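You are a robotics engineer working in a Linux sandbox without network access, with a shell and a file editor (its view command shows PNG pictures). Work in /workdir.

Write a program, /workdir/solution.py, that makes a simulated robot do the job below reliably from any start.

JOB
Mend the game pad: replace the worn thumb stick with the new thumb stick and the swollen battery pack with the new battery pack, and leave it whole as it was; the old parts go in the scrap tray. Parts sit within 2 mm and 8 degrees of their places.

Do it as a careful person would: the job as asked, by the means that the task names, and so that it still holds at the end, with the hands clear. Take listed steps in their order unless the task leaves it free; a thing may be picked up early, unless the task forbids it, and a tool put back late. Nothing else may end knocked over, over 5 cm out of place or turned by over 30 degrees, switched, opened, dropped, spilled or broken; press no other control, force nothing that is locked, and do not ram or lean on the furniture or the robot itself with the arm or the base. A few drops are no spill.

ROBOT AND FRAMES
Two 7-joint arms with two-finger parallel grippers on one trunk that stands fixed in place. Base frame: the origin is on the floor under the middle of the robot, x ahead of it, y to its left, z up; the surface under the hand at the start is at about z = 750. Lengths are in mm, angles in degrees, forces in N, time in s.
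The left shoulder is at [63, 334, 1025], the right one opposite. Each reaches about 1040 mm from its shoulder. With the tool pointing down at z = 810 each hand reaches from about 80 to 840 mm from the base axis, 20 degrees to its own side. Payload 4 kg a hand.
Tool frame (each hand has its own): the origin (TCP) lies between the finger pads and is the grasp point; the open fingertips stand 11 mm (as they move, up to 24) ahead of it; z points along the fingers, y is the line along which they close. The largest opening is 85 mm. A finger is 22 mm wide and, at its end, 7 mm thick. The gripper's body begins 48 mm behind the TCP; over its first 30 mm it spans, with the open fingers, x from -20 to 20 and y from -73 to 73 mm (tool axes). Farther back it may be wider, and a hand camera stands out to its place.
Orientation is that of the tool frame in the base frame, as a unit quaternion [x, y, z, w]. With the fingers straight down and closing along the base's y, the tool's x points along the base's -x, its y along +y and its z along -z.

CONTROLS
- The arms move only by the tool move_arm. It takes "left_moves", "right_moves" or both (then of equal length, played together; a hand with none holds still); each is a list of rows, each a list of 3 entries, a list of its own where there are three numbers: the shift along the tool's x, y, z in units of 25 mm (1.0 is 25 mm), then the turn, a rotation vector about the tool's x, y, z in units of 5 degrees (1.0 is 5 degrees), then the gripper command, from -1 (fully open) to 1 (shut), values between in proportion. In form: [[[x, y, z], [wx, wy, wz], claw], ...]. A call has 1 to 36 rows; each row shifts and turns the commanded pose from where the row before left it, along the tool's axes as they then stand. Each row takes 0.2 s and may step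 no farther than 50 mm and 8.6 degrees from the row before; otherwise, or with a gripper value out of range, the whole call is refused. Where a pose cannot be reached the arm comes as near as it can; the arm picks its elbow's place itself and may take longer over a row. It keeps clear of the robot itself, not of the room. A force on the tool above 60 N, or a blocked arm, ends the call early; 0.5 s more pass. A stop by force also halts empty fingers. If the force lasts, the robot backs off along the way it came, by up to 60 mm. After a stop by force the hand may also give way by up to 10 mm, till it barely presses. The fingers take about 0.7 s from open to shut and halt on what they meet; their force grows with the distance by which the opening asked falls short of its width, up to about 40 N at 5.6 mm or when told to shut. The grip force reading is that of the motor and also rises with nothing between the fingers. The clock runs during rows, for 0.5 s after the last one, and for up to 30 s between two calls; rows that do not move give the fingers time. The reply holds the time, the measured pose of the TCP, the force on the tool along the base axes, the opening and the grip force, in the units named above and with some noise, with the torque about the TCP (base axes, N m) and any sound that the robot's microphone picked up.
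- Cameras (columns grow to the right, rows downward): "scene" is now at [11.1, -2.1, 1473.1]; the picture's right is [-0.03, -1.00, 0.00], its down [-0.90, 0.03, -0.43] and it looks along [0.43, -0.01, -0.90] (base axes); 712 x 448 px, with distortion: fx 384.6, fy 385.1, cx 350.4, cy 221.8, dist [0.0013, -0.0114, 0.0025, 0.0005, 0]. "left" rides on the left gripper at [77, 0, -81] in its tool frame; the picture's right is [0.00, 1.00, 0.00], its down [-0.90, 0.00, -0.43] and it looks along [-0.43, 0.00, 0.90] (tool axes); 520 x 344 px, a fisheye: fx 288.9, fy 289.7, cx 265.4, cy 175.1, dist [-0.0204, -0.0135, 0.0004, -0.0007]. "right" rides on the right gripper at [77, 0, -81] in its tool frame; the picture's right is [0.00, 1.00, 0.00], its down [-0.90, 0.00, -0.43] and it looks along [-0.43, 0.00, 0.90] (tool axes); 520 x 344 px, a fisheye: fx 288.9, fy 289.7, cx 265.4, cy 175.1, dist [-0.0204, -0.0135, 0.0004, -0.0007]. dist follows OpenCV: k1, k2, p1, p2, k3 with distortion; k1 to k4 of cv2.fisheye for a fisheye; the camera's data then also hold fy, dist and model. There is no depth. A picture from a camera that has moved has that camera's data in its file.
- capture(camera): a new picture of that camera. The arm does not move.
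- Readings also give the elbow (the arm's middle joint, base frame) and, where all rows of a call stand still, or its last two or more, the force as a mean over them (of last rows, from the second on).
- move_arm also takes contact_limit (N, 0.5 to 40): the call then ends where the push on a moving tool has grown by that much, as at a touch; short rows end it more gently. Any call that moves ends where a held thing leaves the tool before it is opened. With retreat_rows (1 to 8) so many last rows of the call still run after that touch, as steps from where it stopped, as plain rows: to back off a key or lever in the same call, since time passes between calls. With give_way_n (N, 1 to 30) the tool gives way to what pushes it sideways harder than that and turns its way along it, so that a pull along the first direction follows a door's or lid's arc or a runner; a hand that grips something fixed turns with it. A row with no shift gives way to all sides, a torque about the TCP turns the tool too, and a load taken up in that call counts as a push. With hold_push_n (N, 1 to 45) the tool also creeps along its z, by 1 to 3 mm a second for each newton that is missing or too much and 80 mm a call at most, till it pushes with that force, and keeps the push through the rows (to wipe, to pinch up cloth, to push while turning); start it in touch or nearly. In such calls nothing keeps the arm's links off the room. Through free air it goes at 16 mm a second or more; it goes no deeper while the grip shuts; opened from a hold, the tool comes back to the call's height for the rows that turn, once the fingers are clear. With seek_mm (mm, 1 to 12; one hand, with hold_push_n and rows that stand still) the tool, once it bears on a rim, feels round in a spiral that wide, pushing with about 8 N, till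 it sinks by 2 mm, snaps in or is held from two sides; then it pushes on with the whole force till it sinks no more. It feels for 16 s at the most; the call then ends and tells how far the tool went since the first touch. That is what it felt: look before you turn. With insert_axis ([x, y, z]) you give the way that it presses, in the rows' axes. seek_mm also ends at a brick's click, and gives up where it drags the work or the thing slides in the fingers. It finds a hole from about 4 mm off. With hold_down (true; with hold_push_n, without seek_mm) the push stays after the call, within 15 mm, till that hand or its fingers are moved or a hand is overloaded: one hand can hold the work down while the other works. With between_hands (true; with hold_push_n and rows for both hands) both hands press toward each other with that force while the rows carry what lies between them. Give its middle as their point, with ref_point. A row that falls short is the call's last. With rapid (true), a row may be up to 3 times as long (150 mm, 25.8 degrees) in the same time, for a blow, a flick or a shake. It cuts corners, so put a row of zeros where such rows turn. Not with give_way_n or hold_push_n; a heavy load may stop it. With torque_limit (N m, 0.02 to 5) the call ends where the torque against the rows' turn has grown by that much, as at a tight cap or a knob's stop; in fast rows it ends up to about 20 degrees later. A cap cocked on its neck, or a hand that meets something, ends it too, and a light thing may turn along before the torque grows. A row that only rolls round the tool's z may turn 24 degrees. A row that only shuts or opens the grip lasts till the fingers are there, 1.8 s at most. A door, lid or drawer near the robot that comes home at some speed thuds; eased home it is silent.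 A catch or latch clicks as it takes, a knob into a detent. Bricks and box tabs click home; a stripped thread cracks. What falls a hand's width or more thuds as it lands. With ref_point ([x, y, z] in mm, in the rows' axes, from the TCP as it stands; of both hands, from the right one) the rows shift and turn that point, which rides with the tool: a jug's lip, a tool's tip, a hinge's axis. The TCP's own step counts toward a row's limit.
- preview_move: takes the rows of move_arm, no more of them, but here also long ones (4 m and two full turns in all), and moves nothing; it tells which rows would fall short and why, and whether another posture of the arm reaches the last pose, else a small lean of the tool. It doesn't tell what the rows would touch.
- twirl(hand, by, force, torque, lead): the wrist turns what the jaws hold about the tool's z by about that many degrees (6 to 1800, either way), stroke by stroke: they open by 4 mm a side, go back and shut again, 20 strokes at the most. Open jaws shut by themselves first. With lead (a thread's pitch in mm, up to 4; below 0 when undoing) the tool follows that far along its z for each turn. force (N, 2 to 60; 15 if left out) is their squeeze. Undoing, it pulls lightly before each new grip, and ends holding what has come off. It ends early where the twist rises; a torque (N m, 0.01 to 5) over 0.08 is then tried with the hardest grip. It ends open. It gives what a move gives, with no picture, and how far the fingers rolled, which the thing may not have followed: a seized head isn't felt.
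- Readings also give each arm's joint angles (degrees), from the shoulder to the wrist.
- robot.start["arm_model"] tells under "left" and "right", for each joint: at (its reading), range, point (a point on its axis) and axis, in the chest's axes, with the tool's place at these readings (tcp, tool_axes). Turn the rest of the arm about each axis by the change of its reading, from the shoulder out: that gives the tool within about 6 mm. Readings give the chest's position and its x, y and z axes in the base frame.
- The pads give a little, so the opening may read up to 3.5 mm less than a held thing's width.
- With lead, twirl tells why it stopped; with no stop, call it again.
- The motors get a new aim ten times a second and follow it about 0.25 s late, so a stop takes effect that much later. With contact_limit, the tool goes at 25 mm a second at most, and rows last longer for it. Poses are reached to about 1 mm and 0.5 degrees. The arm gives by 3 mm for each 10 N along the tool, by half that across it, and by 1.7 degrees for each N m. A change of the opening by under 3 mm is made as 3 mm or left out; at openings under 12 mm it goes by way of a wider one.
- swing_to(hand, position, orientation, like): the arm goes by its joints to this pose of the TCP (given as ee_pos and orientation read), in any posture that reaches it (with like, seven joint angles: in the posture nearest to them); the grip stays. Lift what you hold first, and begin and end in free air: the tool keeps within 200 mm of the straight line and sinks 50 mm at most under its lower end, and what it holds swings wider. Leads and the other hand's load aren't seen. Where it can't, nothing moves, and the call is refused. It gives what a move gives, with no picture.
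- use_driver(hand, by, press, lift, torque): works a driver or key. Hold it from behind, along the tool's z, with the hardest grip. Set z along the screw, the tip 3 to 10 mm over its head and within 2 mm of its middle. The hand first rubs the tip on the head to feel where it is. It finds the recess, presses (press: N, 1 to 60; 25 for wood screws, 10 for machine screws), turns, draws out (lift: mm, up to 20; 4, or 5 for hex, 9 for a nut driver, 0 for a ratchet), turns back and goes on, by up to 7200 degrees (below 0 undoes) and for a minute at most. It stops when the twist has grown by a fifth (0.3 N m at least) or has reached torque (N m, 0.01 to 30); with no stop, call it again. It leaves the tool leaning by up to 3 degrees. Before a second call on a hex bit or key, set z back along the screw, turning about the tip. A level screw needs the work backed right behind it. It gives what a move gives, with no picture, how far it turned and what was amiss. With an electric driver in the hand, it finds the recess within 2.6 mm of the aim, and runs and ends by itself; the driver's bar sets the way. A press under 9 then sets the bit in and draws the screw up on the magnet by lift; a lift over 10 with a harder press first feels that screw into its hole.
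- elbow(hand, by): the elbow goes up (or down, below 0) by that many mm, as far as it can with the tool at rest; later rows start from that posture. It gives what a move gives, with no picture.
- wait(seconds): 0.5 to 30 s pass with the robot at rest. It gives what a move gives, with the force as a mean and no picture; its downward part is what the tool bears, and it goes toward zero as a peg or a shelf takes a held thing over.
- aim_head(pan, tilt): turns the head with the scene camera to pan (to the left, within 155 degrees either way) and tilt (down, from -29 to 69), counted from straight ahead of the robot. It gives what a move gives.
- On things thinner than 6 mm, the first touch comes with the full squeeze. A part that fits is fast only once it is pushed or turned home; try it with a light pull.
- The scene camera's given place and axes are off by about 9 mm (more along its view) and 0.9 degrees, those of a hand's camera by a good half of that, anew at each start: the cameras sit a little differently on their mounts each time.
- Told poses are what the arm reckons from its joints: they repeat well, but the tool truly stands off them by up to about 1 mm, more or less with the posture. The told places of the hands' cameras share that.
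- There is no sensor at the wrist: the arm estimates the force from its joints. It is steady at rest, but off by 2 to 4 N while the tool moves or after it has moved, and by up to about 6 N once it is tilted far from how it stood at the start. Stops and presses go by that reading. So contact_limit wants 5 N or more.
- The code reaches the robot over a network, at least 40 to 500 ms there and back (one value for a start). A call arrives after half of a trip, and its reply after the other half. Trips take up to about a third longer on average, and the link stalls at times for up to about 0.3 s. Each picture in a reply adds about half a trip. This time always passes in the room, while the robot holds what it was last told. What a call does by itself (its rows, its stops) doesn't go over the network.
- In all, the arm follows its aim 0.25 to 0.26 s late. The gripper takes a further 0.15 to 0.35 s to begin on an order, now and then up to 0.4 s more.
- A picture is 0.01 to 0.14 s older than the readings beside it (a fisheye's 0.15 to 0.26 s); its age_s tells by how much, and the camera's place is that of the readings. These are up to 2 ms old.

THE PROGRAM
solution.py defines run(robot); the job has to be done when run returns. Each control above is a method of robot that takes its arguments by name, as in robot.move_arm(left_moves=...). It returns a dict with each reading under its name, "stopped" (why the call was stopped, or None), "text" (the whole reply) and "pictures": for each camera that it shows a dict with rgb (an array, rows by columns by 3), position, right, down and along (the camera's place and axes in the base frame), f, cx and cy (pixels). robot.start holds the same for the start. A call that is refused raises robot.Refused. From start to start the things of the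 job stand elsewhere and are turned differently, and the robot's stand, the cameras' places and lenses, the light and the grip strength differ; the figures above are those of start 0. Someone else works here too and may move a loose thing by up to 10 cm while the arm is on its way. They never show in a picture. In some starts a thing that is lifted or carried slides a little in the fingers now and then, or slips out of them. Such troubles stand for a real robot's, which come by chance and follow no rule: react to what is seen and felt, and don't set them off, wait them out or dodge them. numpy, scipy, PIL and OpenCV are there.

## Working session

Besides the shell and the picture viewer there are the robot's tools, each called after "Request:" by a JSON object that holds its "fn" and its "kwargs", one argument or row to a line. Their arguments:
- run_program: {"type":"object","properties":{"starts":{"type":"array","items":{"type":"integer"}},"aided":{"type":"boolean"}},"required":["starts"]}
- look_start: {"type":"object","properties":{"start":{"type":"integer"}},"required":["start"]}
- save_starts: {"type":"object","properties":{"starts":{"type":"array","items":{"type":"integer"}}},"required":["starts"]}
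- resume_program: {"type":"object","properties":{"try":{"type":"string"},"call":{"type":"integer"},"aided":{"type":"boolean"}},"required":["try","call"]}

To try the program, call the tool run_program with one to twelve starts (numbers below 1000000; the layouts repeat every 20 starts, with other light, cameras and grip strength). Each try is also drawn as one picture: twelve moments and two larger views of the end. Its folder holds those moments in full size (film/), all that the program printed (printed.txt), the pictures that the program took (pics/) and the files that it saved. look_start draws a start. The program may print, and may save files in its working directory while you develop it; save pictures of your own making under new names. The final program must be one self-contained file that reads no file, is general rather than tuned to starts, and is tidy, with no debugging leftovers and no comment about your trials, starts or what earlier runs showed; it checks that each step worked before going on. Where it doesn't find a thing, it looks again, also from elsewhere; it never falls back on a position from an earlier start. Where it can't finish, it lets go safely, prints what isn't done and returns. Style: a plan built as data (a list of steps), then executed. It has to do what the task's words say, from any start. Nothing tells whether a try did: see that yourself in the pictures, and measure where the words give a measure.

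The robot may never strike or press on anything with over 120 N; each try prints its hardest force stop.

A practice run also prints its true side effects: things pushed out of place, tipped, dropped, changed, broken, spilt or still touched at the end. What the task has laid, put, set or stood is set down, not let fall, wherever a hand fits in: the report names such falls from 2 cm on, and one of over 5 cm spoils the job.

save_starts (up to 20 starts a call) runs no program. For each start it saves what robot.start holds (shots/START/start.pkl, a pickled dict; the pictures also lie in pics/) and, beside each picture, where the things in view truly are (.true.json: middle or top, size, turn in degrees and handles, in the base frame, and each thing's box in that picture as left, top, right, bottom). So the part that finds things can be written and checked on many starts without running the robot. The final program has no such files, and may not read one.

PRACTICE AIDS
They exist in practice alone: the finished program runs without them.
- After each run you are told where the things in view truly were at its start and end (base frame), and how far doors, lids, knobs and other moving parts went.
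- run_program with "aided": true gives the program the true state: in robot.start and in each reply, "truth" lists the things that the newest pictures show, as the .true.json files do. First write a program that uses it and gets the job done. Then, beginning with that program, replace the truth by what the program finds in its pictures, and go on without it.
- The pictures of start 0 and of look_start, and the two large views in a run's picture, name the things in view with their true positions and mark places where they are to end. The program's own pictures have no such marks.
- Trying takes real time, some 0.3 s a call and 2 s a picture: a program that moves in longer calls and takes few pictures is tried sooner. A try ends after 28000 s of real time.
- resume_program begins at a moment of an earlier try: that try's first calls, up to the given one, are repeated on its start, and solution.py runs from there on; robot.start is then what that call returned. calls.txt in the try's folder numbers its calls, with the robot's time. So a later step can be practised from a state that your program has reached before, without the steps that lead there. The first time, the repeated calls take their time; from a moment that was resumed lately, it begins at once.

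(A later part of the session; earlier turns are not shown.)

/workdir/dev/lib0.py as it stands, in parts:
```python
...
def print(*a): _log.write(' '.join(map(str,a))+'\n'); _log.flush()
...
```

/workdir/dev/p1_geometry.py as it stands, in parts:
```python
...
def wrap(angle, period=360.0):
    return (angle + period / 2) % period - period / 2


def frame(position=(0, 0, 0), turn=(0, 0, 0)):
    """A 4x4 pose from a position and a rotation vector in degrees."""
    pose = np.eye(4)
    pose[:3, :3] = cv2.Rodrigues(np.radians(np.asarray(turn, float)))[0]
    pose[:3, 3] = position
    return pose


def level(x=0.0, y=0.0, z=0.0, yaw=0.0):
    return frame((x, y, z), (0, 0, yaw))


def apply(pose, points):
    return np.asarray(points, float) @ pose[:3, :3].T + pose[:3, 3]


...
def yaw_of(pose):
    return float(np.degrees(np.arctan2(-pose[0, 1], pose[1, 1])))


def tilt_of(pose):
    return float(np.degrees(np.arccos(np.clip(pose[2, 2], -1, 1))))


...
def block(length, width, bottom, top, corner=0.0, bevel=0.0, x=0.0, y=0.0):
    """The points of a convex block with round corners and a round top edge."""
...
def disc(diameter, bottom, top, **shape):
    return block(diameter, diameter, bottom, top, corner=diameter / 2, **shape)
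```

View /workdir/dev/m.png

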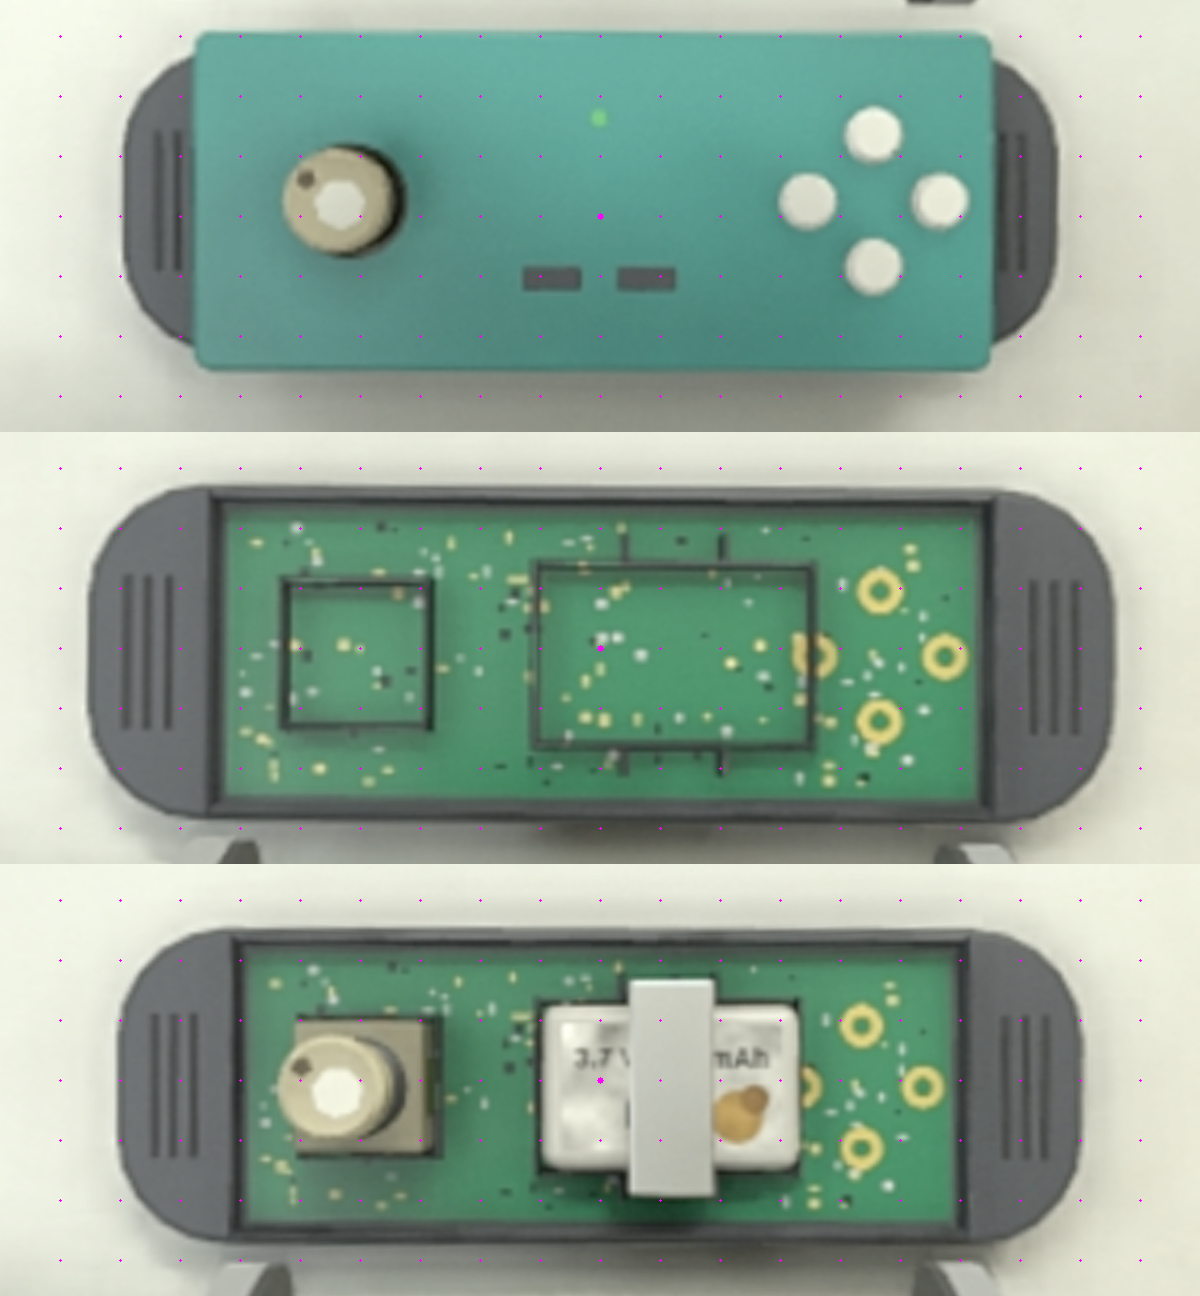

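```bash
cd /workdir; cat > dev/p0_head.py <<'E'
"""Mend the game pad: a new thumb stick and a new battery pack, the old ones to the scrap tray.

The right hand holds the body down by its ledge while the left pulls the face shell, the
battery clamp and the worn stick out of their push fits. The parts then go in from the
inside out. Things are found by fitting their outlines to the hand cameras' pictures.
"""
from dataclasses import dataclass, field

import cv2
import numpy as np
from numpy.linalg import inv, norm
from scipy.spatial.transform import Rotation

E
cat > dev/p2_vision.py <<'E'
# ---------------------------------------------------------------- seeing

HUES = {"teal": (171, 17), "green": (142, 20), "blue": (216, 22), "red": (0, 20), "gold": (48, 26)}


def tip_reach(opening):
    """How far the fingertips stand ahead of the TCP at this opening."""
    return float(np.sqrt(57.15 ** 2 - (opening / 2 - 5) ** 2) - 32.9)


def finger_solids(opening):
    tip, gap = tip_reach(opening), opening / 2
    cuts = [(11.5, gap, gap + 8, tip), (11.5, gap, gap + 16, tip - 37),
            (15, gap, gap + 30, tip - 37), (21, 5, 78, -60)]
    return [np.array([[sx * x, side * y, z] for x, near, far, z in pair
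                      for sx in (-1, 1) for y in (near, far)])
            for side in (-1, 1) for pair in (cuts[:2], cuts[2:])]


def sample(image, pixels):
    pixels = np.clip(pixels, -9, 9999).astype(np.float32)
    return cv2.remap(image, pixels[..., 0], pixels[..., 1], cv2.INTER_LINEAR,
                     borderMode=cv2.BORDER_REPLICATE)


def hull_of(points):
    """The outline of a convex solid given in camera axes: its corners' numbers and rays."""
    rays = points[:, :2] / np.maximum(points[:, 2:], 1.0)
    order = cv2.convexHull(rays.astype(np.float32) * 1000, returnPoints=False).ravel()
    return order, rays[order]


def within(hull, points, margin=0.008):
    rays = points[:, :2] / np.maximum(points[:, 2:], 1.0)
    sides = np.roll(hull, -1, axis=0) - hull
    outward = np.c_[sides[:, 1], -sides[:, 0]] / (norm(sides, axis=1, keepdims=True) + 1e-12)
    return (rays @ outward.T - (hull * outward).sum(1)).max(1) < margin


class View:
    """A picture with its camera, white-balanced on the bench top."""

    def __init__(self, picture, mount=np.eye(4), tool=None, opening=0.0):
        self.picture, self.tool, self.opening = picture, tool, opening
        self.told = frame(picture["position"])
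        self.told[:3, :3] = np.array([picture[k] for k in ("right", "down", "along")]).T
        self.pose = self.told @ mount
        rgb = np.asarray(picture["rgb"], np.float32)
        some = rgb[::4, ::4].reshape(-1, 3)
        pale = some[some.min(1) >= np.percentile(some.min(1), 60)]
        tinted = pale[pale.max(1) <= max(250, np.percentile(pale.max(1), 10))]
        self.rgb = rgb / (np.median(tinted, axis=0) + 1)
        self.maps = {}

    def colour(self, name):
        """How well each pixel fits the named colour, from 0 to about 1."""
        if name not in self.maps:
            smooth = cv2.GaussianBlur(self.rgb, (0, 0), 0.7)
            high, low = smooth.max(2), smooth.min(2)
            if name in HUES:
                middle, spread = HUES[name]
                hue = cv2.cvtColor(smooth, cv2.COLOR_RGB2HSV)[..., 0]
                vivid = np.clip(((high - low) / (high + 0.1) - 0.08) / 0.32, 0, 1)
                fit = vivid * np.exp(-(wrap(hue - middle) / spread) ** 4)
            else:
                fit = {"dark": 1 - high, "light": low}[name]
            self.maps[name] = fit.astype(np.float32)
        return self.maps[name]

    def pixels(self, points):
        """Where points given in camera axes lie in the picture."""
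        lens, k = self.picture, self.picture["dist"]
        x, y, z = np.moveaxis(points, -1, 0)
        if lens["model"] == "fisheye":
            radius = np.hypot(x, y) + 1e-9
            angle = np.minimum(np.arctan2(radius, z), 1.4)
            gain = angle * np.polyval([k[3], k[2], k[1], k[0], 1], angle ** 2) / radius
        else:
            z = np.maximum(z, 1.0)
            gain = np.polyval([k[4], k[1], k[0], 1], np.minimum((x * x + y * y) / z ** 2, 2)) / z
        return np.stack([lens["f"] * gain * x + lens["cx"], lens["fy"] * gain * y + lens["cy"]], -1)

    def shows(self, points, border=4):
        """Which points (camera axes) lie in the picture and clear of the camera's own fingers."""
        pixels = self.pixels(points)
        size = np.array(self.rgb.shape[1::-1])
        seen = ((pixels > border) & (pixels < size - 1 - border)).all(1)
        seen &= points[:, 2] > 0.52 * norm(points, axis=1)
        if self.tool is not None:
            for finger in finger_solids(self.opening):
                seen &= ~within(hull_of(apply(inv(self.pose) @ self.tool, finger))[1], points)
        return seen

    def look_up(self, image, points):
        """The image's values at a grid of base-frame points, and which of them are in view."""
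        local = apply(inv(self.pose), points)
        seen = self.shows(local.reshape(-1, 3), 1).reshape(points.shape[:-1])
        return sample(image, self.pixels(local)), seen


@dataclass
class Solid:
    """A convex piece of a model. It hides the outlines of pieces of its own or a lower layer."""
    points: np.ndarray
    colour: str = ""
    layer: int = 0
    facing: tuple = None


def outline(view, solids, local, spacing=2.5):
    """Points and tangents along the visible outline of each solid; local: model to camera."""
    eye = inv(local)[:3, 3]
    solids = [s for s in solids if s.facing is None
              or np.dot(s.facing, eye - s.points[0]) > 0.3 * norm(eye - s.points[0])]
    hulls = [hull_of(apply(local, s.points)) for s in solids]
    for solid, (order, _) in zip(solids, hulls):
        if not solid.colour:
            continue
        ring = solid.points[np.r_[order, order[0]]]
        run = np.r_[0, np.cumsum(norm(np.diff(view.pixels(apply(local, ring)), axis=0), axis=1))]
        at = np.arange(0.5, run[-1], max(spacing, run[-1] / 160))
        points = np.stack([np.interp(at, run, axis) for axis in ring.T], 1)
        tangents = np.diff(ring, axis=0)[np.searchsorted(run, at) - 1]
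        seen = view.shows(apply(local, points))
        for other, (_, hull) in zip(solids, hulls):
            if other is not solid and other.layer >= solid.layer:
                seen &= ~within(hull, apply(local, points))
        if seen.any():
            yield solid, points[seen], tangents[seen] / norm(tangents[seen], axis=1, keepdims=True)


def find_edges(view, solids, local, reach):
    """Seek the picture's edge within reach (pixels) across each outline point.

    Returns the model points, the edges' pixels and normals, and whether each edge is clear.
    """
    found = [(np.zeros((0, 3)), np.zeros((0, 2)), np.zeros((0, 2)), np.zeros(0, bool))]
    wide, near = np.arange(-reach - 1, reach + 1.1, 0.5), np.arange(-2.5, 2.6, 0.5)
    for solid, points, tangents in outline(view, solids, local):
        pixels = view.pixels(apply(local, points))
        along = view.pixels(apply(local, points + 0.1 * tangents)) - pixels
        normals = np.c_[along[:, 1], -along[:, 0]] / (norm(along, axis=1, keepdims=True) + 1e-9)
        each = np.arange(len(points))
        profile = sample(view.colour(solid.colour), pixels[:, None] + wide[:, None] * normals[:, None])
        drop = profile[:, :-4] - profile[:, 4:]
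        best = np.argmax(drop * (1 - 0.5 * (wide[2:-2] / reach) ** 2), axis=1)
        pixels = pixels + wide[best + 2, None] * normals
        rgb = sample(view.rgb, pixels[:, None] + near[:, None] * normals[:, None])
        shade = (rgb * (rgb[:, 2] - rgb[:, -3])[:, None]).sum(2)
        slope = shade[:, :-2] - shade[:, 2:]
        slope = np.maximum(slope - 0.5 * slope.max(1, keepdims=True), 0) + 1e-9
        pixels = pixels + (slope @ near[1:-1] / slope.sum(1))[:, None] * normals
        found.append((points, pixels, normals, drop[each, best] > 0.045))
    return [np.concatenate(column) for column in zip(*found)]


def misses(view, edges, local):
    points, pixels, normals, _ = edges
    return ((view.pixels(apply(local, points)) - pixels) * normals).sum(1)


def solve(errors, clear, guess, spread, scale, rounds=3):
    """Robust Gauss-Newton; each unknown is expected within its spread of zero."""
    guess, spread = np.array(guess, float), np.asarray(spread, float)
    free = np.flatnonzero(spread)
    for _ in range(rounds):
        error = errors(guess)
        slopes = np.stack([(errors(guess + 0.01 * np.eye(len(guess))[i]) - error) / 0.01
                           for i in free], 1)
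        weight = clear / (1 + (error / scale) ** 2) ** 2
        prior = 1 / spread[free] ** 2
        guess[free] -= np.linalg.solve(slopes.T * weight @ slopes + np.diag(prior),
                                       slopes.T @ (weight * error) + prior * guess[free])
    return guess


@dataclass
class Match:
    """A model fitted to a view; score is the share of its outline that lies on an edge."""
    pose: np.ndarray
    score: float
    view: View
    edges: list


LYING = (10, 10, 0, 0, 0, 15)
ANYHOW = (10, 10, 8, 2, 2, 15)


def fit(view, solids, guess, spread=LYING, reaches=(10, 6, 3, 2)):
    """Fit a model's pose; spread gives its freedom along and about its own axes."""
    start, change = inv(view.pose) @ guess, np.zeros(6)

    def local(values):
        return start @ frame(values[:3], values[3:])

    for reach in reaches:
        edges = find_edges(view, solids, local(change), reach)
        change = solve(lambda v: misses(view, edges, local(v)), edges[3], change, spread, 0.6 * reach)
    edges = find_edges(view, solids, local(change), 3)
    hits = edges[3] & (np.abs(misses(view, edges, local(change))) < 1.2)
    return Match(view.pose @ local(change), hits.sum() / max(len(hits), 20), view, edges)


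E
cat > dev/common.py <<'E'
import pickle,glob,os,sys
for f in ('p0_head','p1_geometry','p2_vision','p3_things'):
    if os.path.exists(f'/workdir/dev/{f}.py'): exec(open(f'/workdir/dev/{f}.py').read())
np.set_printoptions(precision=2,suppress=True,linewidth=200)
def load(f,mount=np.eye(4)):
    f=sorted(glob.glob(f))[0]; p=pickle.load(open(f,'rb')); tool=None; op=0
    if p['model']=='fisheye':
        s=p['state']; h=min(('left','right'),key=lambda h:abs(norm(np.array(s[h+'_ee_pos'])-p['position'])-111.8))
        tool=frame(s[h+'_ee_pos'],Rotation.from_quat(s[h+'_orientation']).as_rotvec(degrees=True)); op=s[h+'_gripper_width']
    v=View(p,mount,tool,op); v.name=f; v.truth={t['name']:t for t in (p.get('truth') or []) if 'size' in t and 'centre' in t}; return v
def draw(v,solids,pose,scale=3,box=None,edges=True):
    im=cv2.resize((255*(v.picture['rgb']/255)**.75).astype('u1'),None,fx=scale,fy=scale,interpolation=cv2.INTER_CUBIC); L=inv(v.pose)@pose
    e=find_edges(v,solids,L,3); px=v.pixels(apply(L,e[0])); ok=e[3]&(abs(misses(v,e,L))<1.2)
    for p,o in zip(px,ok): cv2.circle(im,tuple(((p+.5)*scale).astype(int).tolist()),1,(255,0,255) if o else (255,60,0),-1)
    if box:
        c=(v.pixels(L[None,:3,3])[0]*scale) if not len(px) else (px.max(0)+px.min(0))/2*scale
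        im=cv2.getRectSubPix(im,(int(box[0]*scale),int(box[1]*scale)),(float(round(c[0])),float(round(c[1]))))
    return im
def tile(ims,cols,out='/workdir/dev/m.png'):
    h=max(i.shape[0] for i in ims); w=max(i.shape[1] for i in ims); W=np.zeros((-(-len(ims)//cols)*h,cols*w,3),'u1')
    for k,i in enumerate(ims): W[k//cols*h:k//cols*h+i.shape[0],k%cols*w:k%cols*w+i.shape[1]]=i
    cv2.imwrite(out,W[...,::-1])
def ps(P): return '%s yaw %.1f tilt %.1f'%(np.round(P[:3,3],2),yaw_of(P),tilt_of(P))
E
cat > dev/t1.py <<'E'
exec(open('dev/common.py').read())
def shell(d):
    S=[Solid(block(d['L'],d['W'],0,d['H'],corner=d['c'],bevel=d['b']),'teal')]
    for dx,dy in ((1,0),(-1,0),(0,1),(0,-1)): S.append(Solid(disc(d['bd'],d['H'],d['bt'],bevel=0.8,x=d['bx']+dx*d['bs'],y=dy*d['bs']),'light',1))
    for s in (-1,1): S.append(Solid(block(d['rl'],d['rw'],d['H'],d['rt'],x=s*d['rx'],y=d['ry']),'dark',1))
    return S
def body(d):
    b=block(d['BL'],d['BW'],d['BH']/2,d['BH'],corner=d['Bc'],bevel=d['Bb']); b2=block(d['BL'],d['BW'],-d['BH']/2,0,corner=d['Bc'],bevel=d['Bb2'])*[1,1,-1]
    S=[Solid(np.r_[b,b2],'dark'),Solid(block(d['RL'],d['RW'],13,d['RH']),'dark')]
    for dx,dy in ((1,0),(0,1),(0,-1)): S.append(Solid(disc(d['gd'],d['gz'],d['gz'],x=d['gx']+dx*d['gs'],y=dy*d['gs']),'gold',1))
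    for x,l,w in ((d['sx'],d['sl'],d['sl']),(d['px'],d['pl'],d['pw'])):
        for s in (-1,1):
            S.append(Solid(block(d['t'],w+d['t'],d['gz'],d['wh'],x=x+s*l/2),'dark',1)); S.append(Solid(block(l+d['t'],d['t'],d['gz'],d['wh'],x=x,y=s*w/2),'dark',1))
    return S
def stick(d):
    S=[Solid(block(d['sw'],d['sw'],0,d['sh']),'dark'),Solid(disc(d['cd'],d['c0'],d['c1'],bevel=1),'dark'),Solid(disc(6,10,22))]
    for k in range(4):
        T=level(yaw=90*k); S.append(Solid(apply(T,block(0,d['kw'],d['k0'],d['k1'],x=11.1)),'light',1,T[:3,0]))
    return S
def pack(d): return [Solid(block(d['al'],d['aw'],0,d['ah'],corner=1,bevel=0.8),'blue')]
D=dict(L=136,W=58,H=15,c=3,b=1.5,bd=9.6,bt=17,bx=46.5,bs=11.3,rl=10,rw=4,rt=15.5,rx=8,ry=-13.3,
 BL=176,BW=58,BH=13,Bc=21,Bb=3,Bb2=3,RL=133,RW=55,RH=17,gd=8,gz=13,gx=47.7,gs=11.2,sx=-41,sl=24.4,px=12.2,pl=46.4,pw=30.4,t=1.3,wh=16,
 sw=22,sh=11,cd=18,c0=20,c1=27,kw=11,k0=3,k1=9,al=44,aw=28,ah=9)
G=[(shell,level(286,74,750,-74),sorted(glob.glob('runs/010_start0/cap_*shell.pkl'))),(body,level(394,47,750,-64),sorted(glob.glob('runs/010_start0/cap_*pad.pkl'))),
 (stick,level(393,262,750,-17),sorted(glob.glob('runs/010_start0/cap_*stick.pkl'))),(pack,level(284,225,750,107),sorted(glob.glob('runs/010_start0/cap_*pack.pkl')))]
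M=[]
for gi,(m,P,fs) in enumerate(G[:2]):
    for f in fs:
        v=load(f); r=fit(v,m(D),P,ANYHOW,(16,10,6,3,2)); M.append((gi,r))
for sel in ((0,),(1,),(0,1)):
    MM=[(g,r) for g,r in M if g in sel]
    def err(x): return np.concatenate([misses(r.view,r.edges,inv(r.view.told@frame(x[:3],x[3:6]))@G[g][1]@level(*x[6+4*g:10+4*g])) for g,r in MM])
    clear=np.concatenate([r.edges[3] for g,r in MM]); x=np.zeros(14)
    for sc in (30,5,1.5,1): x=solve(err,clear,x,[5]*3+[1]*3+[10]*8,sc)
    print(sel,x,np.median(abs(err(x))))
mount=frame(x[:3],x[3:6]); pickle.dump(mount,open('dev/mount0.pkl','wb'))
# refine dimensions + poses + mount with distance-to-outline residuals
keys=list(D); V=[(g,load(f,mount)) for g,(m,P,fs) in enumerate(G) for f in fs]
x=np.r_[x,np.zeros(8),np.zeros(len(keys))]
def unpack(x): return frame(x[:3],x[3:6]),[G[g][1]@level(*x[6+4*g:10+4*g]) for g in range(4)],{k:D[k]+x[22+i] for i,k in enumerate(keys)}
def unproj(v,px):
    p=v.picture; K=np.array([[p['f'],0,p['cx']],[0,p['fy'],p['cy']],[0,0,1]]); return cv2.fisheye.undistortPoints(px[None].astype('f8'),K,np.array(p['dist'],float))[0]
for it in range(3):
    mt,Ps,d=unpack(x); models=[G[g][0](d) for g in range(4)]; obs=[]
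    for g,v in V:
        v.pose=v.told@mt; L=inv(v.pose)@Ps[g]
        for i,s in enumerate(models[g]):
            if not s.colour: continue
            e=find_edges(v,[Solid(o.points,o.colour if o is s else '',o.layer,o.facing) for o in models[g]],L,3)
            if e[3].sum(): obs.append((g,v,i,unproj(v,e[1][e[3]])))
    def err(x):
        mt,Ps,d=unpack(x); models=[G[g][0](d) for g in range(4)]; out=[]
        for g,v,i,rays in obs:
            hull=hull_of(apply(inv(v.told@mt)@Ps[g],models[g][i].points))[1]; sides=np.roll(hull,-1,0)-hull; o=np.c_[sides[:,1],-sides[:,0]]/(norm(sides,axis=1,keepdims=True)+1e-12)
            out.append(289*(rays@o.T-(hull*o).sum(1)).max(1)/(1+.7*(rays**2).sum(1)))
        return np.concatenate(out)
    sp=np.r_[[5]*3,[1]*3,[10,10,.3,10]*4,[.03 if k in('L','BL','BH') else 1 for k in keys]]
    x=solve(err,np.ones(len(err(x))),x,sp,1.5 if it==0 else 1,2); print(x[:22],np.median(abs(err(x))))
mt,Ps,d=unpack(x); print({k:round(float(v),2) for k,v in d.items()}); pickle.dump(mt,open('dev/mount0.pkl','wb'))
for g,v in V:
    v.pose=v.told@mt; r=fit(v,G[g][0](d),G[g][1]); print(v.name[-14:],ps(r.pose),round(r.score,2))
tile([draw(V[i][1],G[V[i][0]][0](d),Ps[V[i][0]],s,b) for i,s,b in ((4,2,(360,200)),(9,2,(360,200)),(15,4,(180,100)),(21,3,(240,133)))],2)
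E
time python3 dev/t1.py
```

```text
(0,) [-1.43 -0.65 -2.69  0.45  0.23 -0.55 -1.24  0.49  0.68 -0.23  0.    0.    0.    0.  ] 0.30916442266189503
(1,) [-1.89 -0.71 -2.49  0.44  0.36 -1.29  0.    0.    0.    0.   -0.74  0.55 -0.35  1.04] 0.3755894038099936
(0, 1) [-1.78 -0.69 -2.58  0.44  0.33 -0.85 -1.27  0.49  0.6   0.08 -0.74  0.55 -0.28  0.58] 0.3551585072688584
[-1.18 -0.74 -2.71  0.43  0.14 -0.81 -1.35  0.5   0.41  0.07 -0.66  0.56 -0.1   0.51  0.18  0.74  0.77  0.38  0.6  -0.85  0.54  0.73] 0.21106829941297073
[-1.17 -0.77 -2.66  0.42  0.14 -0.81 -1.39  0.49  0.42  0.06 -0.65  0.57 -0.04  0.5   0.2   0.8   0.6   0.38  0.61 -0.87  0.55  0.75] 0.20857671719457255
[-1.16 -0.79 -2.67  0.42  0.14 -0.79 -1.39  0.49  0.42  0.04 -0.66  0.57 -0.11  0.49  0.19  0.79  0.71  0.35  0.61 -0.87  0.55  0.73] 0.21091433663114276
{'L': 135.99, 'W': 58.08, 'H': 15.51, 'c': 3.18, 'b': 1.9, 'bd': 8.81, 'bt': 17.0, 'bx': 47.05, 'bs': 11.04, 'rl': 11.87, 'rw': 4.03, 'rt': 15.29, 'rx': 8.0, 'ry': -13.07, 'BL': 176.0, 'BW': 58.01, 'BH': 13.0, 'Bc': 20.14, 'Bb': 2.21, 'Bb2': 2.75, 'RL': 133.0, 'RW': 54.14, 'RH': 15.63, 'gd': 7.44, 'gz': 13.24, 'gx': 47.13, 'gs': 11.04, 'sx': -41.0, 'sl': 24.31, 'px': 12.08, 'pl': 46.34, 'pw': 30.27, 't': 1.43, 'wh': 15.24, 'sw': 21.68, 'sh': 10.09, 'cd': 15.92, 'c0': 20.0, 'c1': 26.52, 'kw': 10.29, 'k0': 2.23, 'k1': 9.2, 'al': 43.55, 'aw': 27.76, 'ah': 9.36}
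p_10_shell.pkl [285.98  75.46 750.  ] yaw -74.0 tilt 0.0 0.96
p_11_shell.pkl [286.26  75.68 750.  ] yaw -73.9 tilt 0.0 0.86
p_12_shell.pkl [286.27  75.44 750.  ] yaw -73.9 tilt 0.0 0.97
p_13_shell.pkl [285.97  75.59 750.  ] yaw -74.0 tilt 0.0 0.97
p_14_shell.pkl [285.94  75.26 750.  ] yaw -74.0 tilt 0.0 0.97
p_15_shell.pkl [286.21  75.16 750.  ] yaw -73.9 tilt 0.0 0.96
p_16_shell.pkl [286.03  75.38 750.  ] yaw -74.0 tilt 0.0 0.93
cap_03_pad.pkl [394.18  47.59 750.  ] yaw -63.5 tilt 0.0 0.88
cap_04_pad.pkl [394.31  47.96 750.  ] yaw -63.4 tilt 0.0 0.95
cap_05_pad.pkl [394.35  47.79 750.  ] yaw -63.5 tilt 0.0 0.91
cap_06_pad.pkl [394.34  47.87 750.  ] yaw -63.5 tilt 0.0 0.98
cap_07_pad.pkl [394.18  47.9  750.  ] yaw -63.5 tilt 0.0 0.96
cap_08_pad.pkl [394.05  47.8  750.  ] yaw -63.5 tilt 0.0 0.98
cap_09_pad.pkl [394.15  47.88 750.  ] yaw -63.6 tilt 0.0 1.0
p_21_stick.pkl [393.72 262.97 750.  ] yaw -16.7 tilt 0.0 0.84
p_22_stick.pkl [393.66 263.24 750.  ] yaw -16.7 tilt 0.0 1.0
p_23_stick.pkl [392.77 262.88 750.  ] yaw -16.7 tilt 0.0 1.0
p_24_stick.pkl [393.5  262.81 750.  ] yaw -16.4 tilt 0.0 1.0
p_25_stick.pkl [393.19 261.97 750.  ] yaw -16.8 tilt 0.0 1.0
p_26_stick.pkl [393.62 262.46 750.  ] yaw -16.2 tilt 0.0 0.77
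ap_27_pack.pkl [284.62 225.59 750.  ] yaw 107.6 tilt 0.0 1.0
ap_28_pack.pkl [284.42 225.8  750.  ] yaw 107.7 tilt 0.0 1.0
ap_29_pack.pkl [284.65 226.2  750.  ] yaw 107.8 tilt 0.0 1.0
real	0m22.335s
user	0m22.032s
sys	0m0.389s
```

View /workdir/dev/m.png

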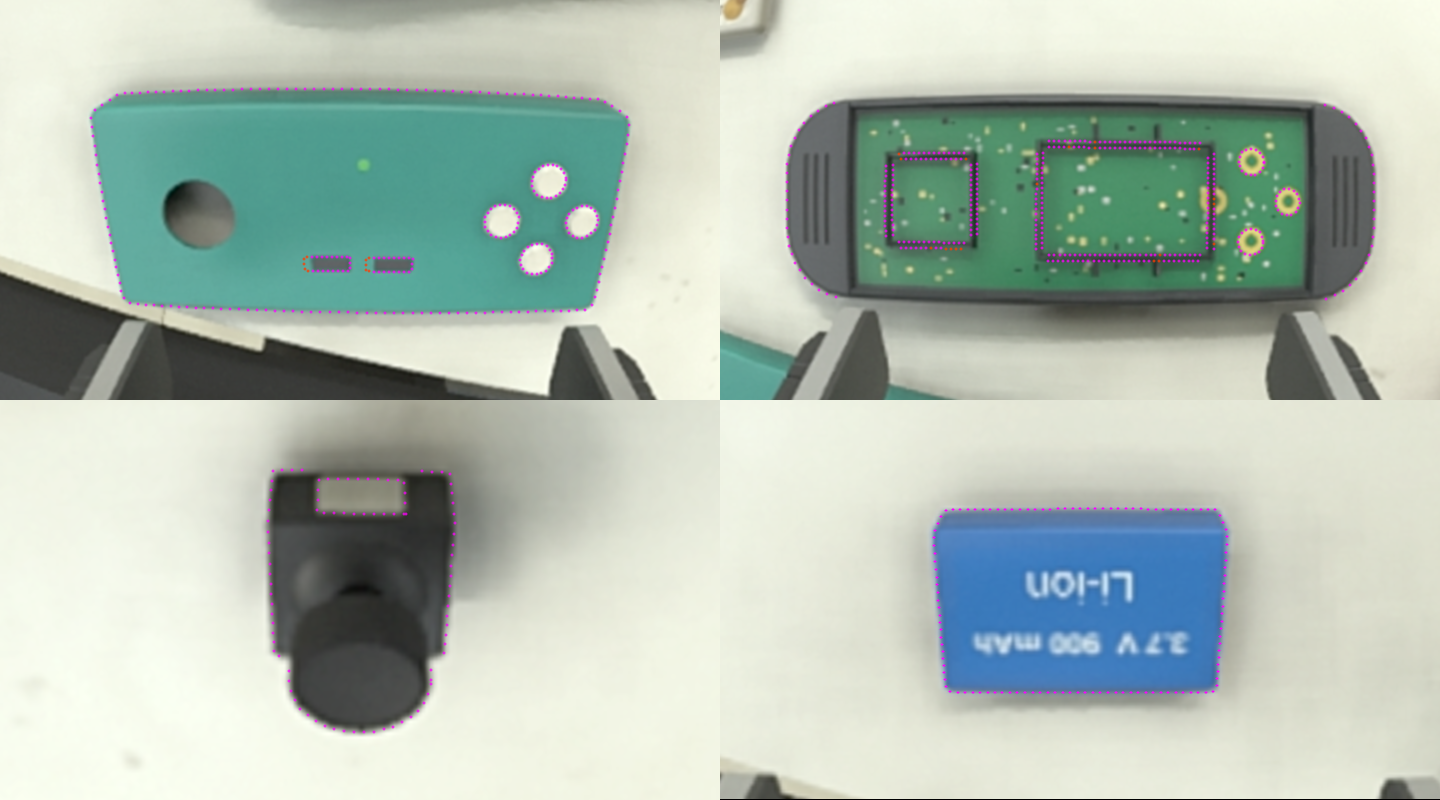

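```bash
cd /workdir; python3 - <<'E'
s=open('dev/p2_vision.py').read()
s=s.replace("seen &= ~within(hull, apply(local, points))\n","seen &= ~within(hull, apply(local, points), 0.008 * (other.layer > solid.layer))\n")
s=s.replace("""        profile = sample(view.colour(solid.colour), pixels[:, None] + wide[:, None] * normals[:, None])
        drop = profile[:, :-4] - profile[:, 4:]
""","""        across = pixels[:, None] + wide[:, None] * normals[:, None]
        if solid.colour == "any":
            profile = sample(view.rgb, across)
            drop = np.tanh(3 * norm(profile[:, :-4] - profile[:, 4:], axis=2)) / 4
        else:
            profile = sample(view.colour(solid.colour), across)
            drop = profile[:, :-4] - profile[:, 4:]
""")
s+='''def grid(pose, length, width, step):
    """Base-frame points over a rectangle in the pose's xy plane."""
    x, y = np.meshgrid(np.arange(-length / 2, length / 2 + 0.1, step),
                       np.arange(-width / 2, width / 2 + 0.1, step))
    return apply(pose, np.stack([x, y, 0 * x], -1))


def mean_over(view, image, pose, length, width):
    """The image's mean over the visible part of a rectangle in the pose's xy plane."""
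    values, seen = view.look_up(image, grid(pose, length, width, 1.0))
    return values[seen].sum(0) / max(seen.sum(), 1)


def ground_grid(view, height):
    """A level grid over what the camera sees at about its own resolution, and its step."""
    above = view.pose[2, 3] - height
    middle = view.pose[:3, 3] + 0.8 * above * view.pose[:3, 2]
    side = min(2.6 * above, 1100)
    return grid(level(*middle[:2], height), side, side, side / 440), side / 440


def blobs(view, colour, height, area):
    """Level poses of the patches of a colour that have about this area; x is their long way."""
    points, step = ground_grid(view, height)
    values, seen = view.look_up(view.colour(colour), points)
    mask = (seen & (values > (0.55 if colour == "dark" else 0.4))).astype(np.uint8)
    for contour in cv2.findContours(mask, cv2.RETR_LIST, cv2.CHAIN_APPROX_SIMPLE)[0]:
        middle, sides, angle = cv2.minAreaRect(contour)
        if 0.35 * area < (sides[0] + 1) * (sides[1] + 1) * step ** 2 < 3 * area:
            x, y = points[0, 0, :2] + step * np.array(middle)
            yield level(x, y, height, angle + 90 * (sides[1] > sides[0]))


def rectangles(view, height, length, width, count=6):
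    """Level poses at which a rectangle of this size has an edge along each of its sides."""
    points, step = ground_grid(view, height)
    rgb, seen = view.look_up(view.rgb, points)
    size = len(rgb)
    best, best_yaw = np.zeros(seen.shape, np.float32), np.zeros(seen.shape)
    for yaw in range(0, 180, 10):
        turn = cv2.getRotationMatrix2D((size / 2, size / 2), yaw, 1)
        image = cv2.GaussianBlur(cv2.warpAffine(rgb, turn, (size, size)), (0, 0), 0.8)
        sides = []
        for axis, across, along in ((1, length, width), (0, width, length)):
            edge = np.tanh(8 * norm(np.roll(image, 1, axis) - np.roll(image, -1, axis), axis=2))
            box = (1, int(along / step) | 1) if axis else (int(along / step) | 1, 1)
            sides += [np.roll(cv2.blur(edge, box), way * round(across / step / 2), axis)
                      for way in (-1, 1)]
        busy = np.tanh(8 * norm(cv2.morphologyEx(image, cv2.MORPH_GRADIENT, np.ones((3, 3))), axis=2))
        inside = cv2.blur(busy, (int(0.5 * length / step) | 1, int(0.5 * width / step) | 1))
        score = np.mean(sides, 0) + np.min(sides, 0) - inside
        score = seen * cv2.warpAffine(score, turn, (size, size), flags=cv2.WARP_INVERSE_MAP)
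        best_yaw[score > best] = yaw
        best = np.maximum(best, score)
    for _ in range(count):
        row, column = np.unravel_index(best.argmax(), best.shape)
        yield level(*points[row, column], best_yaw[row, column])
        cv2.circle(best, (int(column), int(row)), int(10 / step), 0, -1)


def bare_bench(view, points):
    """Which of a grid's points show plain, pale bench top."""
    rgb, seen = view.look_up(cv2.GaussianBlur(view.rgb, (0, 0), 1.0), points)
    high, low = rgb.max(2), rgb.min(2)
    relief = cv2.morphologyEx(rgb.mean(2), cv2.MORPH_GRADIENT, np.ones((3, 3)))
    return seen & (low > 0.55) & (high - low < 0.14 * high) & (relief < 0.07)


'''
open('dev/p2_vision.py','w').write(s)
E
cat > dev/p3_things.py <<'E'
# ---------------------------------------------------------------- the things

BENCH_HEIGHT = 750.0    # nominal; measured when a hand's camera is calibrated
BOARD = 13.0            # height of the circuit board and of the ledges over the body's foot
LEDGE_X = 82.0          # where the holding fingertip bears on the body
TRAY_FLOOR = 4.0
TIP_HEIGHT = 4.5        # fingertips over a gripped part's foot, clear of the sockets' walls


@dataclass(eq=False)
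class Thing:
    """A thing's frame has its origin in the middle of its foot; the fingers close along its y."""
    name: str
    size: tuple
    colour: str
    solids: list
    symmetry: float = 180.0     # the turn after which its outline is the same
    seat_x: float = 0.0         # its place along the body
    push: float = 0.0           # the force that drives it home; 0 if it lies loose
    marks: list = field(default_factory=list)

    @property
    def seat(self):
        return level(self.seat_x, 0, BOARD)


def stick_solids(colour, cap, contacts):
    solids = [Solid(block(21.8, 21.8, 0, 10.4), colour), Solid(disc(6, 11, 21)),
              Solid(disc(cap, 20, 26.7, bevel=1), colour)]
    for side in (level(yaw=yaw) for yaw in range(0, 360, 90)):
        solids.append(Solid(apply(side, block(0, 10.3, 2.2, 9.2, x=11.1)), contacts, 1, side[:3, 0]))
    return solids


def socket_solids(x, length, width):
    return [Solid(wall, "dark", 1) for way in (-0.5, 0.5) for wall in (
        block(1.4, width + 1.4, BOARD, 15.3, x=x + way * length),
        block(length + 1.4, 1.4, BOARD, 15.3, x=x, y=way * width))]


BUTTONS = [(58, 0), (47, 11), (47, -11), (36, 0)]
BODY = Thing("game pad body", (176, 58, 17), "green", [
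    Solid(np.r_[block(176, 58, 6, BOARD, 20, 2.2), block(176, 58, -6, 0, 20, 2.7) * [1, 1, -1]], "dark"),
    Solid(block(132, 54, BOARD, 15.7), "dark"),
    *[Solid(disc(7.4, 13.2, 13.2, x=x, y=y), "gold", 1) for x, y in BUTTONS[:3]],
    *socket_solids(-41, 24.3, 24.3), *socket_solids(12, 46.3, 30.3)], symmetry=360)
SHELL = Thing("face shell", (136, 58, 17), "teal", [
    Solid(block(136, 58, 0, 15.5, 3.2, 1.9), "teal"),
    *[Solid(disc(8.8, 15.5, 17, bevel=0.8, x=x, y=y), "light", 1) for x, y in BUTTONS],
    *[Solid(block(10, 4, 15.4, 15.5, x=x, y=-13), "dark", 1) for x in (-8, 8)]],
    symmetry=360, push=30)
CLAMP = Thing("battery clamp", (14, 35.6, 11), "any", [Solid(block(14, 35.6, 10, 11), "any")],
              seat_x=12, push=26)
WORN_STICK = Thing("worn thumb stick", (22, 22, 27), "gold", stick_solids("gold", 16, ""),
                   symmetry=90, seat_x=-41, push=26)
NEW_STICK = Thing("new thumb stick", (22, 22, 27), "dark", stick_solids("dark", 16, "light"),
                  symmetry=90, seat_x=-41, push=26)
SWOLLEN_PACK = Thing("swollen battery pack", (44, 28, 9), "any",
                     [Solid(block(44, 28, 1, 9.2, 3, 2.5), "any")], seat_x=12)
NEW_PACK = Thing("new battery pack", (44, 28, 9), "blue",
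                 [Solid(block(43.7, 27.8, 0, 9.1, 1, 0.8), "blue")], seat_x=12)
TRAY = Thing("scrap tray", (125, 100, 28), "red", [Solid(block(125, 100, 0, 28, 10), "red")])


def placed(thing, pose, layer, outlined=True):
    """A thing's solids as part of a larger model."""
    return [Solid(apply(pose, s.points), s.colour if outlined else "", s.layer + layer,
                  None if s.facing is None else pose[:3, :3] @ s.facing) for s in thing.solids]


def pad_solids(seated):
    """The model of the pad with these parts in it."""
    if SHELL in seated:
        cap = Solid(disc(17, 30, 40, x=NEW_STICK.seat_x), layer=4)
        return BODY.solids[:1] + placed(SHELL, SHELL.seat, 2) + [cap]
    return BODY.solids + [s for part in seated for s in placed(part, part.seat, 2, False)]


def read_label(view, pose):
    """The pack's pose, turned so that its label reads along x; the upper line is the longer."""
    ink = [sum(mean_over(view, view.colour("light"), pose @ level(x, y, 9), 7, 5) for x in (-13, 13))
           for y in (5.5, -5.5)]
    return pose if ink[0] >= ink[1] else pose @ level(yaw=180)


def detect(view, thing, height, solids=None, colour=None):
    """All fair matches of a thing that stands at this height in the view, the best first."""
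    length, width, tall = thing.size
    colour = colour or thing.colour
    if colour == "any":
        guesses = rectangles(view, height + tall, length, width)
    else:
        guesses = blobs(view, colour, height + tall / 2, min(length, 136) * width)
    turns = {90: (0, 30, 60), 180: (0,), 360: (0, 180)}[thing.symmetry]
    matches = []
    for guess in guesses:
        guess[2, 3] = height
        scale = np.clip(150 / norm(guess[:3, 3] - view.pose[:3, 3]), 0.25, 1)
        reaches = [max(2, round(scale * reach)) for reach in (14, 10, 6, 3, 2)]
        matches.append(max((fit(view, solids or thing.solids, guess @ level(yaw=turn), LYING, reaches)
                            for turn in turns), key=lambda match: match.score))
    return sorted((m for m in matches if m.score > 0.5), key=lambda match: -match.score)


E
cat > dev/t2.py <<'E'
exec(open('dev/common.py').read())
import json,time
N={'game pad body':BODY,'thumb stick':NEW_STICK,'battery pack':NEW_PACK,'scrap tray':TRAY}
for s in range(20):
    d=pickle.load(open(f'shots/{s}/start.pkl','rb')); T={t['name']:t for t in json.load(open(f'shots/{s}/pics/000_scene.true.json'))['things'] if 'centre' in t}
    v=View(d['pictures']['scene']); o=[]
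    for n,th in N.items():
        ms=detect(v,th,750,*((pad_solids({SHELL}),'teal') if th is BODY else ()))
        o.append(' '.join('(%d,%d,%d|%.2f)'%(*(m.pose[:2,3]-T[n]['centre'][:2]),wrap(yaw_of(m.pose)-T[n]['yaw']+90*(th is TRAY),th.symmetry),m.score) for m in ms[:2]))
    print(s,' ; '.join(o))
mt=pickle.load(open('dev/mount0.pkl','rb'))
for f in ('17','19','23','28','30','31'):
    v=load(f'runs/010_start0/cap_{f}*',mt); t=time.time()
    print(f,[(th.name[:9],['%d,%d,%d|%.2f'%(*m.pose[:2,3],yaw_of(read_label(v,m.pose) if th is NEW_PACK else m.pose),m.score) for m in detect(v,th,750)[:3]]) for th in (BODY,SHELL,CLAMP,WORN_STICK,NEW_STICK,SWOLLEN_PACK,NEW_PACK,TRAY)],round(time.time()-t,1))
E
python3 dev/t2.py | tr -d "'"
```

```text
0 (12,-1,0|0.99) ; (14,0,-14|0.75) ; (12,0,0|1.00) ; (8,-2,0|0.85)
1 (-17,-7,0|0.79) ; (-14,-6,4|0.90) ; (-14,-7,-1|1.00) ; (-21,-5,-1|0.75)
2 (-5,-3,0|0.89) ; (-6,-7,-3|0.70) ; (-6,-6,0|1.00) ; (-5,-2,-1|0.67)
3 (0,0,0|0.98) ; (-3,6,1|0.75) (256,-666,8|0.60) ; (-3,4,0|1.00) ; (-4,1,0|1.00)
4 (10,-17,1|0.85) ;  ; (6,-17,0|1.00) ; (11,-20,0|0.87)
5 (-12,15,1|0.83) ; (-16,16,0|0.70) ; (-15,18,2|1.00) ; (-10,18,0|0.62)
6 (-9,-7,1|0.78) ; (-13,-4,-7|0.85) ; (-15,-1,1|1.00) ; (-7,-12,1|0.85)
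7 (-5,12,0|0.91) ; (-5,9,-1|0.85) (290,-577,22|0.60) ; (-6,11,0|1.00) ; (-7,15,-1|0.55)
8 (10,6,0|0.90) ; (9,9,6|0.90) ; (13,8,0|1.00) ; (5,7,0|0.84)
9 (8,0,0|0.91) ; (8,1,-6|0.60) ; (9,1,0|1.00) ; (7,-1,0|0.85)
10 (-6,12,0|0.78) ; (-4,12,-4|0.60) ; (-5,12,0|1.00) ; (-9,14,0|0.75)
11 (25,1,0|0.71) ;  ; (28,7,0|0.95) ; (22,-5,0|0.87)
12 (-14,8,2|0.83) ; (-15,2,-3|0.65) ; (-13,4,0|1.00) ; (-12,8,0|0.76)
13 (-11,-9,1|0.77) ; (-13,-10,-5|0.70) ; (-14,-9,0|1.00) ; (-10,-9,0|0.78)
14 (1,14,0|0.84) ; (0,16,10|0.70) ; (0,18,0|1.00) ; (1,14,0|0.81)
15 (18,9,0|0.76) ; (14,10,3|0.60) ; (12,8,0|1.00) ; (17,5,0|0.85)
16 (5,3,1|0.81) ; (1,-1,4|0.65) ; (-1,0,0|1.00) ; 
17 (1,14,-1|0.95) ; (2,14,23|0.60) ; (3,16,-1|1.00) ; (-5,16,-1|0.73)
18 (5,2,0|0.82) ; (6,0,-4|0.60) ; (9,1,0|1.00) (428,287,-2|0.55) ; 
19 (3,11,1|0.93) ; (1,9,0|0.65) ; (2,10,1|1.00) ; (2,12,-1|0.70)
17 [(game pad , []), (face shel, []), (battery c, [469,111,117|0.96, 308,13,105|0.74, 394,26,26|0.65]), (worn thum, []), (new thumb, [439,-4,109|0.65]), (swollen b, [397,29,117|0.91, 399,26,115|0.87, 382,84,26|0.56]), (new batte, []), (scrap tra, [])] 3.4
19 [(game pad , []), (face shel, []), (battery c, [394,27,26|0.76, 469,111,116|0.74, 409,32,26|0.67]), (worn thum, []), (new thumb, []), (swollen b, [397,29,116|0.90]), (new batte, []), (scrap tra, [])] 3.1
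23 [(game pad , []), (face shel, []), (battery c, [391,124,34|0.62, 370,121,85|0.57]), (worn thum, []), (new thumb, [392,262,163|1.00]), (swollen b, [284,225,108|1.00]), (new batte, [284,224,107|1.00]), (scrap tra, [])] 3.1
28 [(game pad , []), (face shel, []), (battery c, [344,110,6|0.52]), (worn thum, []), (new thumb, [392,185,117|0.73]), (swollen b, [284,225,107|0.63, 373,107,25|0.62]), (new batte, [284,225,107|1.00]), (scrap tra, [])] 3.0
30 [(game pad , [395,47,-63|0.92]), (face shel, [286,74,-74|1.00]), (battery c, [758,337,-9|0.76, 546,466,95|0.55]), (worn thum, []), (new thumb, [461,180,-152|1.00]), (swollen b, [284,225,107|1.00]), (new batte, [284,225,107|1.00]), (scrap tra, [351,-157,-179|0.70])] 4.1
31 [(game pad , [394,48,-63|0.90]), (face shel, [285,75,-73|1.00]), (battery c, [389,261,-6|0.66, 767,327,76|0.60, 316,19,106|0.52]), (worn thum, []), (new thumb, [392,263,74|0.89, 452,178,109|0.58, 634,337,104|0.53]), (swollen b, [283,226,107|1.00, 775,335,166|0.57]), (new batte, [283,226,107|1.00]), (scrap tra, [])] 3.8
```

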